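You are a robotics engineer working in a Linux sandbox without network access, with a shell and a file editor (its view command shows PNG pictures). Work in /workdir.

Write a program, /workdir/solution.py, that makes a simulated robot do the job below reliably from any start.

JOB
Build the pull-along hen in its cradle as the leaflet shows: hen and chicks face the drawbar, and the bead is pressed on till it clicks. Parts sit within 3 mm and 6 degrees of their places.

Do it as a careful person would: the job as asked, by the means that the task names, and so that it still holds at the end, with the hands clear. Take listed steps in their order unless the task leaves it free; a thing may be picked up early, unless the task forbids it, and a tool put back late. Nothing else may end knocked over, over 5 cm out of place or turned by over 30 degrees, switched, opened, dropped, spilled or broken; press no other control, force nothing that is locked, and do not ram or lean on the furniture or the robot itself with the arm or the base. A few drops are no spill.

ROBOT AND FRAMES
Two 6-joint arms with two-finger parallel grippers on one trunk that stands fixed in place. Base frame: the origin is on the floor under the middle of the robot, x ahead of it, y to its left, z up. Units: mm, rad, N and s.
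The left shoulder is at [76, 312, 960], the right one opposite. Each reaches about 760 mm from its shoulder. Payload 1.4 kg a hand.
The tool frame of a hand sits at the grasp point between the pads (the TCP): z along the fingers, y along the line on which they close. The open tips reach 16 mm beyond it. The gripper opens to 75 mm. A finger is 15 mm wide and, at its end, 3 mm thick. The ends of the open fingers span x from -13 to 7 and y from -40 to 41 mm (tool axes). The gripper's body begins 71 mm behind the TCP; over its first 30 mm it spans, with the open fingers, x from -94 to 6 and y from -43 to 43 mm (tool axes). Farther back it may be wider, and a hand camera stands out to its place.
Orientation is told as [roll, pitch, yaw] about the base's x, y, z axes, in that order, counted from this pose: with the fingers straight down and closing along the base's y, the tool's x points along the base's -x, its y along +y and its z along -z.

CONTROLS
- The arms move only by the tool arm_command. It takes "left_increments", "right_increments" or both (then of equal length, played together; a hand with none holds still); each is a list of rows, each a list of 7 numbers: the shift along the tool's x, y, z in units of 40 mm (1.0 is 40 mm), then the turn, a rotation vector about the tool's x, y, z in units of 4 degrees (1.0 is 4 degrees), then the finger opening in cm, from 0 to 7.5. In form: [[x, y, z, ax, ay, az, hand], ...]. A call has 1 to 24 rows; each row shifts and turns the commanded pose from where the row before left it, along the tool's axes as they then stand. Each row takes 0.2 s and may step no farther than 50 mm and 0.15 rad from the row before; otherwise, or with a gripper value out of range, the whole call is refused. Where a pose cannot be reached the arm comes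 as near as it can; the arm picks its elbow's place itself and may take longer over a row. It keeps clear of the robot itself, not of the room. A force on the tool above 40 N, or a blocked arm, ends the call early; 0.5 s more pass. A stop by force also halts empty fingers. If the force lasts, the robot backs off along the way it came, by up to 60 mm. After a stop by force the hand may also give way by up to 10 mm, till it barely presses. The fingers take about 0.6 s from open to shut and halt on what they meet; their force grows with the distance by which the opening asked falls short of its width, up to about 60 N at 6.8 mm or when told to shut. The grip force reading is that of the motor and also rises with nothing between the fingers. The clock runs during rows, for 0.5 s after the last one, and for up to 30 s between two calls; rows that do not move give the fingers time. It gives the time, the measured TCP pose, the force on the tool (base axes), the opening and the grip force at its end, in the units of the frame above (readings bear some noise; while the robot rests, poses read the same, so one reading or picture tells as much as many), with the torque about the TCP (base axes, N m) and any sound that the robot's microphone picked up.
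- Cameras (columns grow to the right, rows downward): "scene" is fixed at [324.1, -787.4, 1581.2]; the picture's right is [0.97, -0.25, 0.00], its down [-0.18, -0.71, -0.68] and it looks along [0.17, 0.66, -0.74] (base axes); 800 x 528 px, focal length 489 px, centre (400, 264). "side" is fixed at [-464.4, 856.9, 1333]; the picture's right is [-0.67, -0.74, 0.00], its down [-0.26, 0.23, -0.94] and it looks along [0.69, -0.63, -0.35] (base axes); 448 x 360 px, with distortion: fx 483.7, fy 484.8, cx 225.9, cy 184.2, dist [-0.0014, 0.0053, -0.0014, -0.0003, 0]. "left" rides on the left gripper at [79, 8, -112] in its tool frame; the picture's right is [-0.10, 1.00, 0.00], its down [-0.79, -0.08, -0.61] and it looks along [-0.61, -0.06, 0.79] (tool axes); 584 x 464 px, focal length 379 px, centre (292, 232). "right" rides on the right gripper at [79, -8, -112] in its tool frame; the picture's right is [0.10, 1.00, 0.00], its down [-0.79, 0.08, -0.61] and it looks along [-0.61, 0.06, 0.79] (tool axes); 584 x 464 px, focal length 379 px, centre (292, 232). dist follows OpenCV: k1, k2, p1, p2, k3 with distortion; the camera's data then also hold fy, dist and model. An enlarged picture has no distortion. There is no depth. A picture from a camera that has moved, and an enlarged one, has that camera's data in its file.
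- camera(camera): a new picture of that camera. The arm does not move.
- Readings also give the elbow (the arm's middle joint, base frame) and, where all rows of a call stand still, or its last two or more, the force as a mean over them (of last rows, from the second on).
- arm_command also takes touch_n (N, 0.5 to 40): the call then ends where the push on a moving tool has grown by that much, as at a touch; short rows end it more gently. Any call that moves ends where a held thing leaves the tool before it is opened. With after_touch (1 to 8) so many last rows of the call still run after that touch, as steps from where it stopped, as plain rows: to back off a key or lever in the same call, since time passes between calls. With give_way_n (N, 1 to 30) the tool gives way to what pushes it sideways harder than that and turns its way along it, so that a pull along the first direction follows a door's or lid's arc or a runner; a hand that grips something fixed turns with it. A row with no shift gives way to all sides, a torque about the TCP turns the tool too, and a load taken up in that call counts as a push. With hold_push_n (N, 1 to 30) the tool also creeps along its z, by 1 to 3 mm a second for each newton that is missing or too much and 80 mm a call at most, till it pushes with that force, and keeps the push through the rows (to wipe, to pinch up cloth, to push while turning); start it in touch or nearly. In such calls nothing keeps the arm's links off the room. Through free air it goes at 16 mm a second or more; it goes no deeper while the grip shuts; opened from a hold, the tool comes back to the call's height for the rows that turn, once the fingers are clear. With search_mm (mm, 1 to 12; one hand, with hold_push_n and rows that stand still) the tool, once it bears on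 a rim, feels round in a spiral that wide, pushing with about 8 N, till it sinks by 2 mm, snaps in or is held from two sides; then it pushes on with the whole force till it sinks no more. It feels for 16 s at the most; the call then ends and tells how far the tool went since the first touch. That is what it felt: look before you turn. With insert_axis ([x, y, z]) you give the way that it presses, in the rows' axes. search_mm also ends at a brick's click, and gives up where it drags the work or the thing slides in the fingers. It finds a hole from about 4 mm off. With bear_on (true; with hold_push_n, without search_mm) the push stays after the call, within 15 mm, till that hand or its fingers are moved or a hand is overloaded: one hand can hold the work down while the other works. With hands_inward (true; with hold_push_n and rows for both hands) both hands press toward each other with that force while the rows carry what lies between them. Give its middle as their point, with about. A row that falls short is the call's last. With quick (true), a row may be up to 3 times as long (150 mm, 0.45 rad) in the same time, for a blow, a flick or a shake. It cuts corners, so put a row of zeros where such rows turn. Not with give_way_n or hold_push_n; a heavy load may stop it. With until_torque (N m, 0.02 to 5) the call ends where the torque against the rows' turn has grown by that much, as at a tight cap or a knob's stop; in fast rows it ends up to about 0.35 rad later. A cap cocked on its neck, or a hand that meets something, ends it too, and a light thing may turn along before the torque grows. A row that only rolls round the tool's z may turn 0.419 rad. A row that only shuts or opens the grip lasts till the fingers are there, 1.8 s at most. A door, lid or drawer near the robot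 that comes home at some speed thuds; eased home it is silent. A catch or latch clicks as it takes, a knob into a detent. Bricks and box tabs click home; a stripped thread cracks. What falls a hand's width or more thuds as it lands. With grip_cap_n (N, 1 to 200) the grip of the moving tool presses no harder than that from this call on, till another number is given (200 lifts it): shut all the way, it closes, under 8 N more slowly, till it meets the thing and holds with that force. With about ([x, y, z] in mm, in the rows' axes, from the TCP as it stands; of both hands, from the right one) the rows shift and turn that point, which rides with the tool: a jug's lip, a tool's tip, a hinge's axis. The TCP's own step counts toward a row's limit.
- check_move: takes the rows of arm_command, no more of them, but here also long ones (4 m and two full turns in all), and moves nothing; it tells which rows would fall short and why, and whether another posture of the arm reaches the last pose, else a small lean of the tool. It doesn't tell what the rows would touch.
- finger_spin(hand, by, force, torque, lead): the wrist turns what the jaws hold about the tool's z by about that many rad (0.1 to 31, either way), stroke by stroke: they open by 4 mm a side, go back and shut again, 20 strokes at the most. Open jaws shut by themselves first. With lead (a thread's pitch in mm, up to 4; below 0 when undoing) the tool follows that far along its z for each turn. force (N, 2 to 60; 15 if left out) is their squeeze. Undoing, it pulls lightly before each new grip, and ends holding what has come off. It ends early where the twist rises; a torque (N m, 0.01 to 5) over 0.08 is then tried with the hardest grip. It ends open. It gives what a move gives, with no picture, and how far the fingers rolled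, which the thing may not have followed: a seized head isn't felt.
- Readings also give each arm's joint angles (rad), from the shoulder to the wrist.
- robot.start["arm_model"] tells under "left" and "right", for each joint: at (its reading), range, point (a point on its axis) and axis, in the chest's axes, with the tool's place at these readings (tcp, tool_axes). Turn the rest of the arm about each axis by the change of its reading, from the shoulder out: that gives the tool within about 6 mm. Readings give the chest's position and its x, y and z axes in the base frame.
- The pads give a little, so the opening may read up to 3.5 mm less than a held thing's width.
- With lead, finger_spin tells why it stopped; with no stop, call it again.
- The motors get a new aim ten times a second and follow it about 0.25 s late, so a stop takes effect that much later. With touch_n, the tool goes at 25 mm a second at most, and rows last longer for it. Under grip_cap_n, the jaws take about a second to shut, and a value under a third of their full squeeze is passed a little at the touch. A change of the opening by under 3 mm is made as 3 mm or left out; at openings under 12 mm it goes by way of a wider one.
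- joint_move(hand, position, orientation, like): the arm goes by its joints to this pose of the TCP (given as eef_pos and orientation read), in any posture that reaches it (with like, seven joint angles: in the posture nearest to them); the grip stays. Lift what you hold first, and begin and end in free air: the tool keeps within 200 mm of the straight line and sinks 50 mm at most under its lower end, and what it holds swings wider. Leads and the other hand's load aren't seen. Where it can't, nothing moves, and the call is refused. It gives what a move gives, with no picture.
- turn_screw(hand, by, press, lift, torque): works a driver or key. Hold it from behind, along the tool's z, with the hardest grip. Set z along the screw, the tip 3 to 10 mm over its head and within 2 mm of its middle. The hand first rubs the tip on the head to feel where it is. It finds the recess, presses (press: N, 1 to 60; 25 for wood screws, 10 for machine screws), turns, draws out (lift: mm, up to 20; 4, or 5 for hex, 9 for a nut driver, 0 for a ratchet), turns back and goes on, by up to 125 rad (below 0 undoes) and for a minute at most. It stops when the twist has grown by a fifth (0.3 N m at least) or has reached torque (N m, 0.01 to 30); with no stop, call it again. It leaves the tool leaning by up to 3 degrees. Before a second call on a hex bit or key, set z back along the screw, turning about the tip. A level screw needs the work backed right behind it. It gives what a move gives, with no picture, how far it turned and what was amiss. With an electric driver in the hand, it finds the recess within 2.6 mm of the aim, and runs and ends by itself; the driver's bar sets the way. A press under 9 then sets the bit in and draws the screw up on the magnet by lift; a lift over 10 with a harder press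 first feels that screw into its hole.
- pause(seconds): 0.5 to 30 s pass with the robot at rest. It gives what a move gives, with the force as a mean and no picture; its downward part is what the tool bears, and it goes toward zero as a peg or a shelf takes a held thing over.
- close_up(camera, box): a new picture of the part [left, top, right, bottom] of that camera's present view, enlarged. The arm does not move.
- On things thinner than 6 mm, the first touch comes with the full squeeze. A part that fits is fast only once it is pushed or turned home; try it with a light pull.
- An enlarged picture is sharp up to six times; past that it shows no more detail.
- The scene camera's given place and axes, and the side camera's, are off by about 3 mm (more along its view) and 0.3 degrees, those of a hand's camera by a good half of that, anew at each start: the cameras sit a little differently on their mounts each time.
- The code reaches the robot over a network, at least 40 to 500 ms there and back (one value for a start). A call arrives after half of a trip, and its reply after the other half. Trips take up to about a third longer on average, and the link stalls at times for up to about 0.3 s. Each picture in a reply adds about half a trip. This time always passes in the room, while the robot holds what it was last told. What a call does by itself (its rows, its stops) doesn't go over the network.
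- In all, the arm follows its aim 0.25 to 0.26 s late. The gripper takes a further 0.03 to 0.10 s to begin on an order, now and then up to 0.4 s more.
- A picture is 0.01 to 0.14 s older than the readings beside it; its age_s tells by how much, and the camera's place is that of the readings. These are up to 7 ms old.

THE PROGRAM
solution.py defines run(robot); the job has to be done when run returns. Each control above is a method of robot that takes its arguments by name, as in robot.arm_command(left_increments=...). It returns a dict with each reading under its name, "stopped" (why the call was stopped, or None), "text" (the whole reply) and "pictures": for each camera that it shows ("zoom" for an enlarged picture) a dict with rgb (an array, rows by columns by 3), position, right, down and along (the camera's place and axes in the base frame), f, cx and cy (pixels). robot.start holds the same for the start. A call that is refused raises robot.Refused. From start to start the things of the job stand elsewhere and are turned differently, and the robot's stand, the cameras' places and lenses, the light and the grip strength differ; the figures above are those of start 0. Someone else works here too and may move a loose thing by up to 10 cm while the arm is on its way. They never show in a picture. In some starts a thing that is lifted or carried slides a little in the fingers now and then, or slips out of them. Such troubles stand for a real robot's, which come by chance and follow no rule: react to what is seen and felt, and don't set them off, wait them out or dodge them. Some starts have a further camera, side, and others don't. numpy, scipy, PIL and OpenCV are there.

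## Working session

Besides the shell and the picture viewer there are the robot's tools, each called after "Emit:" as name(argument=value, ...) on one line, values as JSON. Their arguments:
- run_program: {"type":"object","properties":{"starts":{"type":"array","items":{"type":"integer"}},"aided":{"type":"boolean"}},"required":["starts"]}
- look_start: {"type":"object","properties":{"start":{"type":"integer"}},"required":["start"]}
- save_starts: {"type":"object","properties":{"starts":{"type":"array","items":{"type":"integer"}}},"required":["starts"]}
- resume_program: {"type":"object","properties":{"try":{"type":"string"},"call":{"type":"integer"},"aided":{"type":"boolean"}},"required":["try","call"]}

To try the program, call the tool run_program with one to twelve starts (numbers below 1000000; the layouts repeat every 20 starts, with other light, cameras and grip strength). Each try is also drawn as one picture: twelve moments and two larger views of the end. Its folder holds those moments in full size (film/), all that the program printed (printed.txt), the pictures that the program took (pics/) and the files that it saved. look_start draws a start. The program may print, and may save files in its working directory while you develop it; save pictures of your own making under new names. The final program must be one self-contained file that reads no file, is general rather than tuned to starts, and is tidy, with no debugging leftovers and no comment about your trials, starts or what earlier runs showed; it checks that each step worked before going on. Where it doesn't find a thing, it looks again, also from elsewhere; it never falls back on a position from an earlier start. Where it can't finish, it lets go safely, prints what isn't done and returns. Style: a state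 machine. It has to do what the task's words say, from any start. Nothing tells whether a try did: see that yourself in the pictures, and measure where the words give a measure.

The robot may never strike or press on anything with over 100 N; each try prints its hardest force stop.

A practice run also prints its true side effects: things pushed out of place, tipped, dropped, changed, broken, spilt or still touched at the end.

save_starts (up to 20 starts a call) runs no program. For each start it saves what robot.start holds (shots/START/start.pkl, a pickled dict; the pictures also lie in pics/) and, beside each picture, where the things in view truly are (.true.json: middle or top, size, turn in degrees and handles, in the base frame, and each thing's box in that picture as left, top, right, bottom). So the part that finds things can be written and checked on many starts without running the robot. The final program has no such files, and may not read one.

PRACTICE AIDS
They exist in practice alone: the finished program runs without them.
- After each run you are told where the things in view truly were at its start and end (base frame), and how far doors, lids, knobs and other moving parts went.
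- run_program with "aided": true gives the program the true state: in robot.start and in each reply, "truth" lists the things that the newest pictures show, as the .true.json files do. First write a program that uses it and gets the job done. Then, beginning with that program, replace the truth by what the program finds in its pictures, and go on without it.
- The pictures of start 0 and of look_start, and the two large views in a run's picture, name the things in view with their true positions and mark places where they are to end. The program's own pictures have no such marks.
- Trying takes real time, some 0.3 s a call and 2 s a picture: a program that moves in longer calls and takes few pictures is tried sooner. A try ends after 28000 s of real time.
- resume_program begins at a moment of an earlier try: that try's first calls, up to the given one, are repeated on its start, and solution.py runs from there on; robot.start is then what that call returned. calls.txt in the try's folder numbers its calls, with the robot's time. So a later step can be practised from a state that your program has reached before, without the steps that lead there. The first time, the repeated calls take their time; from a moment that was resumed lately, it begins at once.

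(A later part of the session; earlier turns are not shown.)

```bash
cd /workdir && ls -la . src dev
```

```text
.:
total 172
drwxr-xr-x  8 agent agent   4096 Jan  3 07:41 .
drwxr-xr-x 22 root  root    4096 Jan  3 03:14 ..
-rwxr-xr-x  1 agent agent    116 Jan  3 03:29 build.sh
drwxr-xr-x  2 agent agent   4096 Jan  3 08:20 dev
-rw-r--r--  1 agent agent    632 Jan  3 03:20 mont.py
-rw-r--r--  1 agent agent   5006 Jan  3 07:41 params.pkl
drwxr-xr-x  2 agent agent   4096 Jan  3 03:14 pics
drwxr-xr-x 27 agent agent   4096 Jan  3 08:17 runs
drwxr-xr-x 22 agent agent   4096 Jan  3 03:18 shots
-rw-r--r--  1 agent agent 118014 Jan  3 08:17 solution.py
drwxr-xr-x  2 agent agent   4096 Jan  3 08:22 src
drwxr-xr-x  3 agent agent   4096 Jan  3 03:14 start0

dev:
total 1636
drwxr-xr-x 2 agent agent   4096 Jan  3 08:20 .
drwxr-xr-x 8 agent agent   4096 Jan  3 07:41 ..
-rwxr-xr-x 1 agent agent     77 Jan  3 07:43 b
-rw-r--r-- 1 agent agent   1656 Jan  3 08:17 base.py
-rw-r--r-- 1 agent agent   2595 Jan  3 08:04 bench.py
-rw-r--r-- 1 agent agent   1274 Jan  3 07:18 brief.py
-rw-r--r-- 1 agent agent   4982 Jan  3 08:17 devhooks.py
-rw-r--r-- 1 agent agent    917 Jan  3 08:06 devparts.py
-rw-r--r-- 1 agent agent   1309 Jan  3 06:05 diag.py
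-rw-r--r-- 1 agent agent  15868 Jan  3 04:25 e_vision_old.py
-rw-r--r-- 1 agent agent   2231 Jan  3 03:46 errfit.py
-rw-r--r-- 1 agent agent   3113 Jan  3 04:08 errfit2.py
-rw-r--r-- 1 agent agent   1880 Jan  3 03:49 exp1.py
-rw-r--r-- 1 agent agent   3199 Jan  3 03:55 exp2.py
-rw-r--r-- 1 agent agent   5404 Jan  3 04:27 exp3.py
-rw-r--r-- 1 agent agent   1808 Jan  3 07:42 exp4.py
-rw-r--r-- 1 agent agent   1114 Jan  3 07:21 exp5.py
-rw-r--r-- 1 agent agent    569 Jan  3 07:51 exp6.py
-rw-r--r-- 1 agent agent   1187 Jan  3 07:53 exp7.py
-rw-r--r-- 1 agent agent   1761 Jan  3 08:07 exp8.py
-rw-r--r-- 1 agent agent   1289 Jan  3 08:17 exp9.py
-rw-r--r-- 1 agent agent   1286 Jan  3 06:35 fake.py
-rw-r--r-- 1 agent agent   1697 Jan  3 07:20 fric.py
-rw-r--r-- 1 agent agent 157984 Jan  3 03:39 hand007.pkl
-rw-r--r-- 1 agent agent 602878 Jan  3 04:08 hand009_2.pkl
-rw-r--r-- 1 agent agent 602818 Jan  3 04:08 hand009_7.pkl
-rw-r--r-- 1 agent agent   1860 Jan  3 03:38 handfit.py
-rw-r--r-- 1 agent agent   5700 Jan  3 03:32 k.py
-rw-r--r-- 1 agent agent    738 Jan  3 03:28 kin0.py
-rwxr-xr-x 1 agent agent    219 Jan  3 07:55 l
-rw-r--r-- 1 agent agent    675 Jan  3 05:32 lib.py
-rw-r--r-- 1 agent agent    863 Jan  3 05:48 mk.py
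-rw-r--r-- 1 agent agent    922 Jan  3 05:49 mktrays.py
-rw-r--r-- 1 agent agent   3963 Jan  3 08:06 models.py
-rw-r--r-- 1 agent agent   1088 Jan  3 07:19 moves.py
-rw-r--r-- 1 agent agent   4324 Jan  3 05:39 opt.py
-rw-r--r-- 1 agent agent    919 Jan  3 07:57 paints.py
-rw-r--r-- 1 agent agent   5074 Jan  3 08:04 params.pkl
-rw-r--r-- 1 agent agent   2181 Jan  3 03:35 params0.py
-rw-r--r-- 1 agent agent   4620 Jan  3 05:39 params_v1.pkl
-rw-r--r-- 1 agent agent   2121 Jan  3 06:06 plantest.py
-rw-r--r-- 1 agent agent   2423 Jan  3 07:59 play.py
-rw-r--r-- 1 agent agent    686 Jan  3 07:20 plot.py
-rw-r--r-- 1 agent agent    953 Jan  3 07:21 rec.py
-rw-r--r-- 1 agent agent   1744 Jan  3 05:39 refit.py
-rw-r--r-- 1 agent agent   1075 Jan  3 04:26 replay_cal.py
-rw-r--r-- 1 agent agent  10963 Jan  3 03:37 scenefit.pkl
-rw-r--r-- 1 agent agent   2477 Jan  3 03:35 shapefit.py
-rw-r--r-- 1 agent agent   6336 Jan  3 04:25 shapeopt.py
-rw-r--r-- 1 agent agent    546 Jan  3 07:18 show.py
-rw-r--r-- 1 agent agent   1136 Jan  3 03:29 simple.py
-rw-r--r-- 1 agent agent   1925 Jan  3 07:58 stiff.py
-rw-r--r-- 1 agent agent   1296 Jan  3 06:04 t1.py
-rw-r--r-- 1 agent agent    425 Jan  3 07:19 t2.py
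-rw-r--r-- 1 agent agent    968 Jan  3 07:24 t3.py
-rw-r--r-- 1 agent agent    664 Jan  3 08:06 t4.py
-rw-r--r-- 1 agent agent   1069 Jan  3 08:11 t5.py
-rw-r--r-- 1 agent agent    301 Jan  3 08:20 t6.py
-rw-r--r-- 1 agent agent  10776 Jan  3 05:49 trays.pkl
-rw-r--r-- 1 agent agent   3116 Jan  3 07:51 util.py
-rw-r--r-- 1 agent agent   1580 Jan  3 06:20 why.py
-rw-r--r-- 1 agent agent   1603 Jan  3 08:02 worst.py
-rw-r--r-- 1 agent agent   1601 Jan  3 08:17 xlib.py

src:
total 132
drwxr-xr-x 2 agent agent  4096 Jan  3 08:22 .
drwxr-xr-x 8 agent agent  4096 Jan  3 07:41 ..
-rw-r--r-- 1 agent agent  2287 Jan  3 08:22 a_math.py
-rw-r--r-- 1 agent agent  3575 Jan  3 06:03 b_kin.py
-rw-r--r-- 1 agent agent  5997 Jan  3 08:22 c_shape.py
-rw-r--r-- 1 agent agent 18272 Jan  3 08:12 e_vision.py
-rw-r--r-- 1 agent agent  2416 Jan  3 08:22 f_belief.py
-rw-r--r-- 1 agent agent  8412 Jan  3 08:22 g_arm.py
-rw-r--r-- 1 agent agent  8429 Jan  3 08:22 h_cell.py
-rw-r--r-- 1 agent agent  6446 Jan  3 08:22 i_find.py
-rw-r--r-- 1 agent agent 12432 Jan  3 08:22 i_plan.py
-rw-r--r-- 1 agent agent 12251 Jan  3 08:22 j_route.py
-rw-r--r-- 1 agent agent  9888 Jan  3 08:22 k_travel.py
-rw-r--r-- 1 agent agent  9852 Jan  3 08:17 m_job.py
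```

```bash
cd /workdir && cat src/a_math.py src/b_kin.py src/c_shape.py
```

```text
import itertools
from collections import Counter
from enum import Enum, auto
from functools import cached_property, lru_cache

import cv2
import numpy as np
from scipy.linalg import block_diag
from scipy.sparse.csgraph import dijkstra
from scipy.spatial import cKDTree
from scipy.spatial.distance import cdist
from scipy.spatial.transform import Rotation

X, Y, Z = np.eye(3)
DEGREE = np.pi / 180


# ---------------------------------------------------------------- frames

def unit(v):
    v = np.asarray(v, float)
    return v / np.linalg.norm(v, axis=-1, keepdims=True)


def rot(vec):
    return cv2.Rodrigues(np.asarray(vec, float))[0]


def rotvec(R):
    return Rotation.from_matrix(R).as_rotvec()


def turn(axis, degrees):
    return rot(unit(axis) * degrees * DEGREE)


def frame(p=(0, 0, 0), R=None):
    T = np.eye(4)
    T[:3, 3] = p
    if R is not None:
        T[:3, :3] = R
    return T


def frames(points, axes):
    stack = np.tile(np.eye(4), (len(points), 1, 1))
    stack[:, :3, 3], stack[:, :3, :3] = points, axes
    return stack


def inv(T):
    return frame(-T[:3, :3].T @ T[:3, 3], T[:3, :3].T)


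def place(T, points):
    return np.asarray(points, float) @ T[:3, :3].T + T[:3, 3]


def shifted(T, by):
    """T after a shift along the axes in which it is given."""
    T = T.copy()
    T[..., :3, 3] += by
    return T


def nudged(T, step):
    """T after a shift and a turn, both along its own axes."""
    return T @ frame(step[:3], rot(step[3:]))


def offset(A, B):
    """The step that takes A to B, along A's axes."""
    D = inv(A) @ B
    return np.r_[D[:3, 3], rotvec(D[:3, :3])]


def apart(A, B):
    """Distance (mm) and angle (degrees) between two frames."""
    d = offset(A, B)
    return np.linalg.norm(d[:3]), np.linalg.norm(d[3:]) / DEGREE


def between(A, B, share):
    return nudged(A, offset(A, B) * share)


def yaw_of(T):
    return np.arctan2(T[1, 0] - T[0, 1], T[0, 0] + T[1, 1]) / DEGREE


def spread(mm, degrees):
    """Standard deviations of a frame's shift and turn."""
    return np.r_[np.ones(3) * mm, np.ones(3) * degrees * DEGREE]


def twists(T):
    """Turns a small step along T's own axes into a twist about the origin."""
    R = T[:3, :3]
    return np.block([[R, np.cross(T[:3, 3], R.T).T], [np.zeros((3, 3)), R]])


# ---------------------------------------------------------------- kinematics

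HAND_DOWN = np.diag([-1.0, 1.0, -1.0])
UPPER_ARM, FOREARM, WRIST_LINK = 264.0, 252.24, 74.0
SHOULDER_OUT, ELBOW_ZERO = 20.0, 0.2402
TCP_FROM_WRIST = np.array([44.0, 0.0, 166.3])
JOINT_RANGE = np.array([[-2.583, 3.019], [-1.535, 2.059], [0.035, 3.054],
                        [-1.535, 1.535], [0.2, 2.94], [-2.059, 2.059]])


def tool_axes(direction, closing):
    """Tool axes with the fingers along a direction, closing as near as may be along another."""
    z = unit(direction)
    y = unit(closing - z * (np.asarray(closing) @ z))
    return np.column_stack([np.cross(y, z), y, z])


class Chain:
    """The links of one arm: joint angles to tool pose and back."""

    def __init__(self, side, foot):
        self.sign = 1.0 if side == "left" else -1.0
        self.foot = np.asarray(foot, float)

    def joints(self, q):
        """A point on each joint's axis, the axes, and the tool's frame."""
        c, s = np.cos(q[0]), -self.sign * np.sin(q[0])
        out, across = np.array([c, s, 0.0]), np.array([-s, c, 0.0])
        pitch = q[1] + q[2] + q[3]
        upper, fore, link, fifth = (out * np.sin(a) + Z * np.cos(a) for a in
                                    (q[1], q[1] + q[2] - ELBOW_ZERO, pitch, pitch + np.pi / 2))
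        shoulder = self.foot + SHOULDER_OUT * out
        elbow = shoulder + UPPER_ARM * upper
        bend = elbow + FOREARM * fore
        wrist = bend + WRIST_LINK * link
        z = link * np.sin(q[4]) - self.sign * across * np.cos(q[4])
        y = link * np.cos(q[4]) * self.sign + across * np.sin(q[4])
        c, s = np.cos(q[5]), -self.sign * np.sin(q[5])
        R = np.column_stack([fifth * c + y * s, y * c - fifth * s, z])
        return (np.array([self.foot, shoulder, elbow, bend, wrist, wrist]),
                np.array([-self.sign * Z, across, across, across, -self.sign * fifth, -self.sign * z]),
                frame(wrist + R @ TCP_FROM_WRIST, R))

    def tool(self, q):
        return self.joints(q)[2]

    def solve(self, T, zeros=0.0):
        """Joint angles for tool poses, and the room (mm) left to the nearest limit."""
        x, y, z = T[..., :3, 0], T[..., :3, 1], T[..., :3, 2]
        wrist = T[..., :3, 3] - T[..., :3, :3] @ TCP_FROM_WRIST - self.foot
        heading = np.arctan2(wrist[..., 1], wrist[..., 0])
        c, s = np.cos(heading), np.sin(heading)
        x_out, y_out, z_out, reach = (v[..., 0] * c + v[..., 1] * s for v in (x, y, z, wrist))
        pitch = np.arctan2(z_out, z[..., 2]) % (2 * np.pi)
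        r = reach - SHOULDER_OUT - WRIST_LINK * np.sin(pitch)
        h = wrist[..., 2] - WRIST_LINK * np.cos(pitch)
        span = np.hypot(r, h)
        elbow = np.arccos(np.clip((span ** 2 - UPPER_ARM ** 2 - FOREARM ** 2)
                                  / (2 * UPPER_ARM * FOREARM), -1, 1))
        upper = np.arctan2(r, h) - np.arctan2(FOREARM * np.sin(elbow),
                                              UPPER_ARM + FOREARM * np.cos(elbow))
        roll = np.arctan2(y[..., 2] * np.sin(pitch) - y_out * np.cos(pitch),
                          x_out * np.cos(pitch) - x[..., 2] * np.sin(pitch))
        lean = np.arccos(np.clip(self.sign * (z[..., 0] * s - z[..., 1] * c), -1, 1))
        q = np.stack([-self.sign * heading, upper, elbow + ELBOW_ZERO,
                      pitch - upper - elbow - ELBOW_ZERO, lean, -self.sign * roll], -1) - zeros
        slack = np.minimum(q - JOINT_RANGE[:, 0], JOINT_RANGE[:, 1] - q)
        return q, np.minimum(UPPER_ARM + FOREARM - span, 110 * slack.min(-1))


# ---------------------------------------------------------------- shapes

PAINTS = {
    "green": (84, 120, 60), "red": (150, 38, 28), "walnut": (74, 44, 32),
    "beech": (172, 122, 74), "birch": (160, 132, 88), "board": (150, 112, 64),
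    "teal": (32, 98, 84), "orange": (172, 78, 22), "blue": (42, 58, 116),
    "yellow": (170, 138, 24), "bead": (52, 88, 118), "cradle": (140, 92, 54),
    "dark": (36, 34, 34),
}
PAINT_NAMES = list(PAINTS)


def inset(outline, by):
    """An outline with every side moved to its left."""
    along = unit(np.roll(outline, -1, 0) - outline)
    left = np.c_[-along[:, 1], along[:, 0]]
    before = np.roll(left, 1, 0)
    return outline + by * (left + before) / np.maximum(1 + (left * before).sum(1), 0.4)[:, None]


def wound(outline, sense):
    p = np.asarray(outline, float)
    area = np.sum(p[:, 0] * np.roll(p[:, 1], -1) - p[:, 1] * np.roll(p[:, 0], -1))
    return p if area * sense > 0 else p[::-1]


def oblong(x, y, width, length):
    return np.array([(-1, -1), (1, -1), (1, 1), (-1, 1)]) * [width / 2, length / 2] + [x, y]


def circle(x, y, radius, count=20):
    a = np.arange(count) * 2 * np.pi / count
    return np.c_[x + radius * np.cos(a), y + radius * np.sin(a)]


def thinned(points, cell):
    return points[np.unique(np.round(points / cell), axis=0, return_index=True)[1]]


GRAIN = 2.0
UPRIGHT = frame(R=np.column_stack([Y, Z, X]))


class Shape:
    """Painted faces of a thing, in its own frame. Plain faces only hide things."""

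    def __init__(self):
        self.points, self.loops, self.paints, self.plain = [], [], [], []

    def _ring(self, outline, height, at):
        first = len(self.points)
        self.points.extend(place(at, np.c_[outline, np.full(len(outline), height)]))
        return np.arange(first, len(self.points))

    def _face(self, loops, paint, plain):
        self.loops.append(loops)
        self.paints.append(PAINT_NAMES.index(paint))
        self.plain.append(plain)

    def _walls(self, rings, paint, plain):
        paints = [paint] * len(rings) if isinstance(paint, str) else paint
        for a, b, colour in zip(rings, rings[1:], paints):
            for i in range(len(a)):
                self._face([np.array([a[i - 1], a[i], b[i], b[i - 1]])], colour, plain)

    def slab(self, paint, outline, low, high, bevel=0.0, holes=(), at=np.eye(4), plain=False):
        """An outline drawn out along z; holes are (outline, chamfer) pairs."""
        ends = []
        for edge, cut in [(wound(outline, 1), bevel)] + [(wound(h, -1), c) for h, c in holes]:
            levels = [(edge, low), (edge, high)]
            if cut:
                small = inset(edge, cut)
                levels = [(small, low), (edge, low + cut), (edge, high - cut), (small, high)]
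            rings = [self._ring(o, z, at) for o, z in levels]
            self._walls(rings, paint, plain)
            ends.append((rings[0][::-1], rings[-1]))
        for loops in zip(*ends):
            self._face(list(loops), paint, plain)
        return self

    def loft(self, paint, sections, at=np.eye(4), plain=False, tube=False):
        """Outlines at rising heights, joined; a tube's last one joins its first."""
        rings = [self._ring(o, z, at) for o, z in sections]
        self._walls(rings + rings[:1] if tube else rings, paint, plain)
        if not tube:
            ends = (paint, paint) if isinstance(paint, str) else (paint[0], paint[-1])
            self._face([rings[0][::-1]], ends[0], plain)
            self._face([rings[-1]], ends[1], plain)
        return self

    def turned(self, paint, profile, count=20, **how):
        return self.loft(paint, [(circle(0, 0, r, count), z) for r, z in profile], **how)

    def done(self):
        self.points = np.array(self.points)
        self.paints, self.plain = np.array(self.paints), np.array(self.plain)
        rims = [self.points[loops[0]] for loops in self.loops]
        self.anchors = np.array([p.mean(0) for p in rims])
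        self.normals = unit([np.cross(p - c, np.roll(p, -1, 0) - c).sum(0) + 1e-12
                             for p, c in zip(rims, self.anchors)])
        owner = {(a, b): face for face, loops in enumerate(self.loops)
                 for loop in loops for a, b in zip(loop, np.roll(loop, -1))}
        edges = np.array([(a, b, face, owner[b, a]) for (a, b), face in owner.items() if a < b])
        self.edges, self.edge_faces = edges[:, :2], edges[:, 2:]
        self.sharp = (self.normals[edges[:, 2]] * self.normals[edges[:, 3]]).sum(1) < 0.85
        self.middle = (self.points.min(0) + self.points.max(0)) / 2
        self.radius = np.linalg.norm(self.points - self.middle, axis=1).max()
        return self

    @cached_property
    def specks(self):
        """Points all over the faces, about GRAIN apart, and the number of each one's face."""
        found = []
        for loops, anchor, normal in zip(self.loops, self.anchors, self.normals):
            side = self.points[loops[0][1]] - self.points[loops[0][0]]
            face = frame(anchor, tool_axes(normal, side))
            flat = [place(inv(face), self.points[loop])[:, :2] / GRAIN for loop in loops]
            low = flat[0].min(0)
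            mask = np.zeros(np.ceil(flat[0].max(0) - low).astype(int)[::-1] * 4 + 1, np.uint8)
            cv2.fillPoly(mask, [np.round((p - low) * 4).astype(np.int32) for p in flat], 1)
            v, u = np.nonzero(mask[2::4, 2::4])
            found.append(place(face, np.c_[u + 0.5 + low[0], v + 0.5 + low[1], 0 * u] * GRAIN))
        return np.concatenate(found), np.repeat(np.arange(len(found)), [len(points) for points in found])

    @cached_property
    def cloud(self):
        """The same, with points along the edges."""
        along = [np.linspace(a, b, int(np.linalg.norm(b - a) / GRAIN * 1.3) + 2) for a, b in self.points[self.edges]]
        return thinned(np.concatenate(along + [self.specks[0]]), 0.6 * GRAIN)

    @cached_property
    def sparse(self):
        return thinned(self.cloud, 3 * GRAIN)
```

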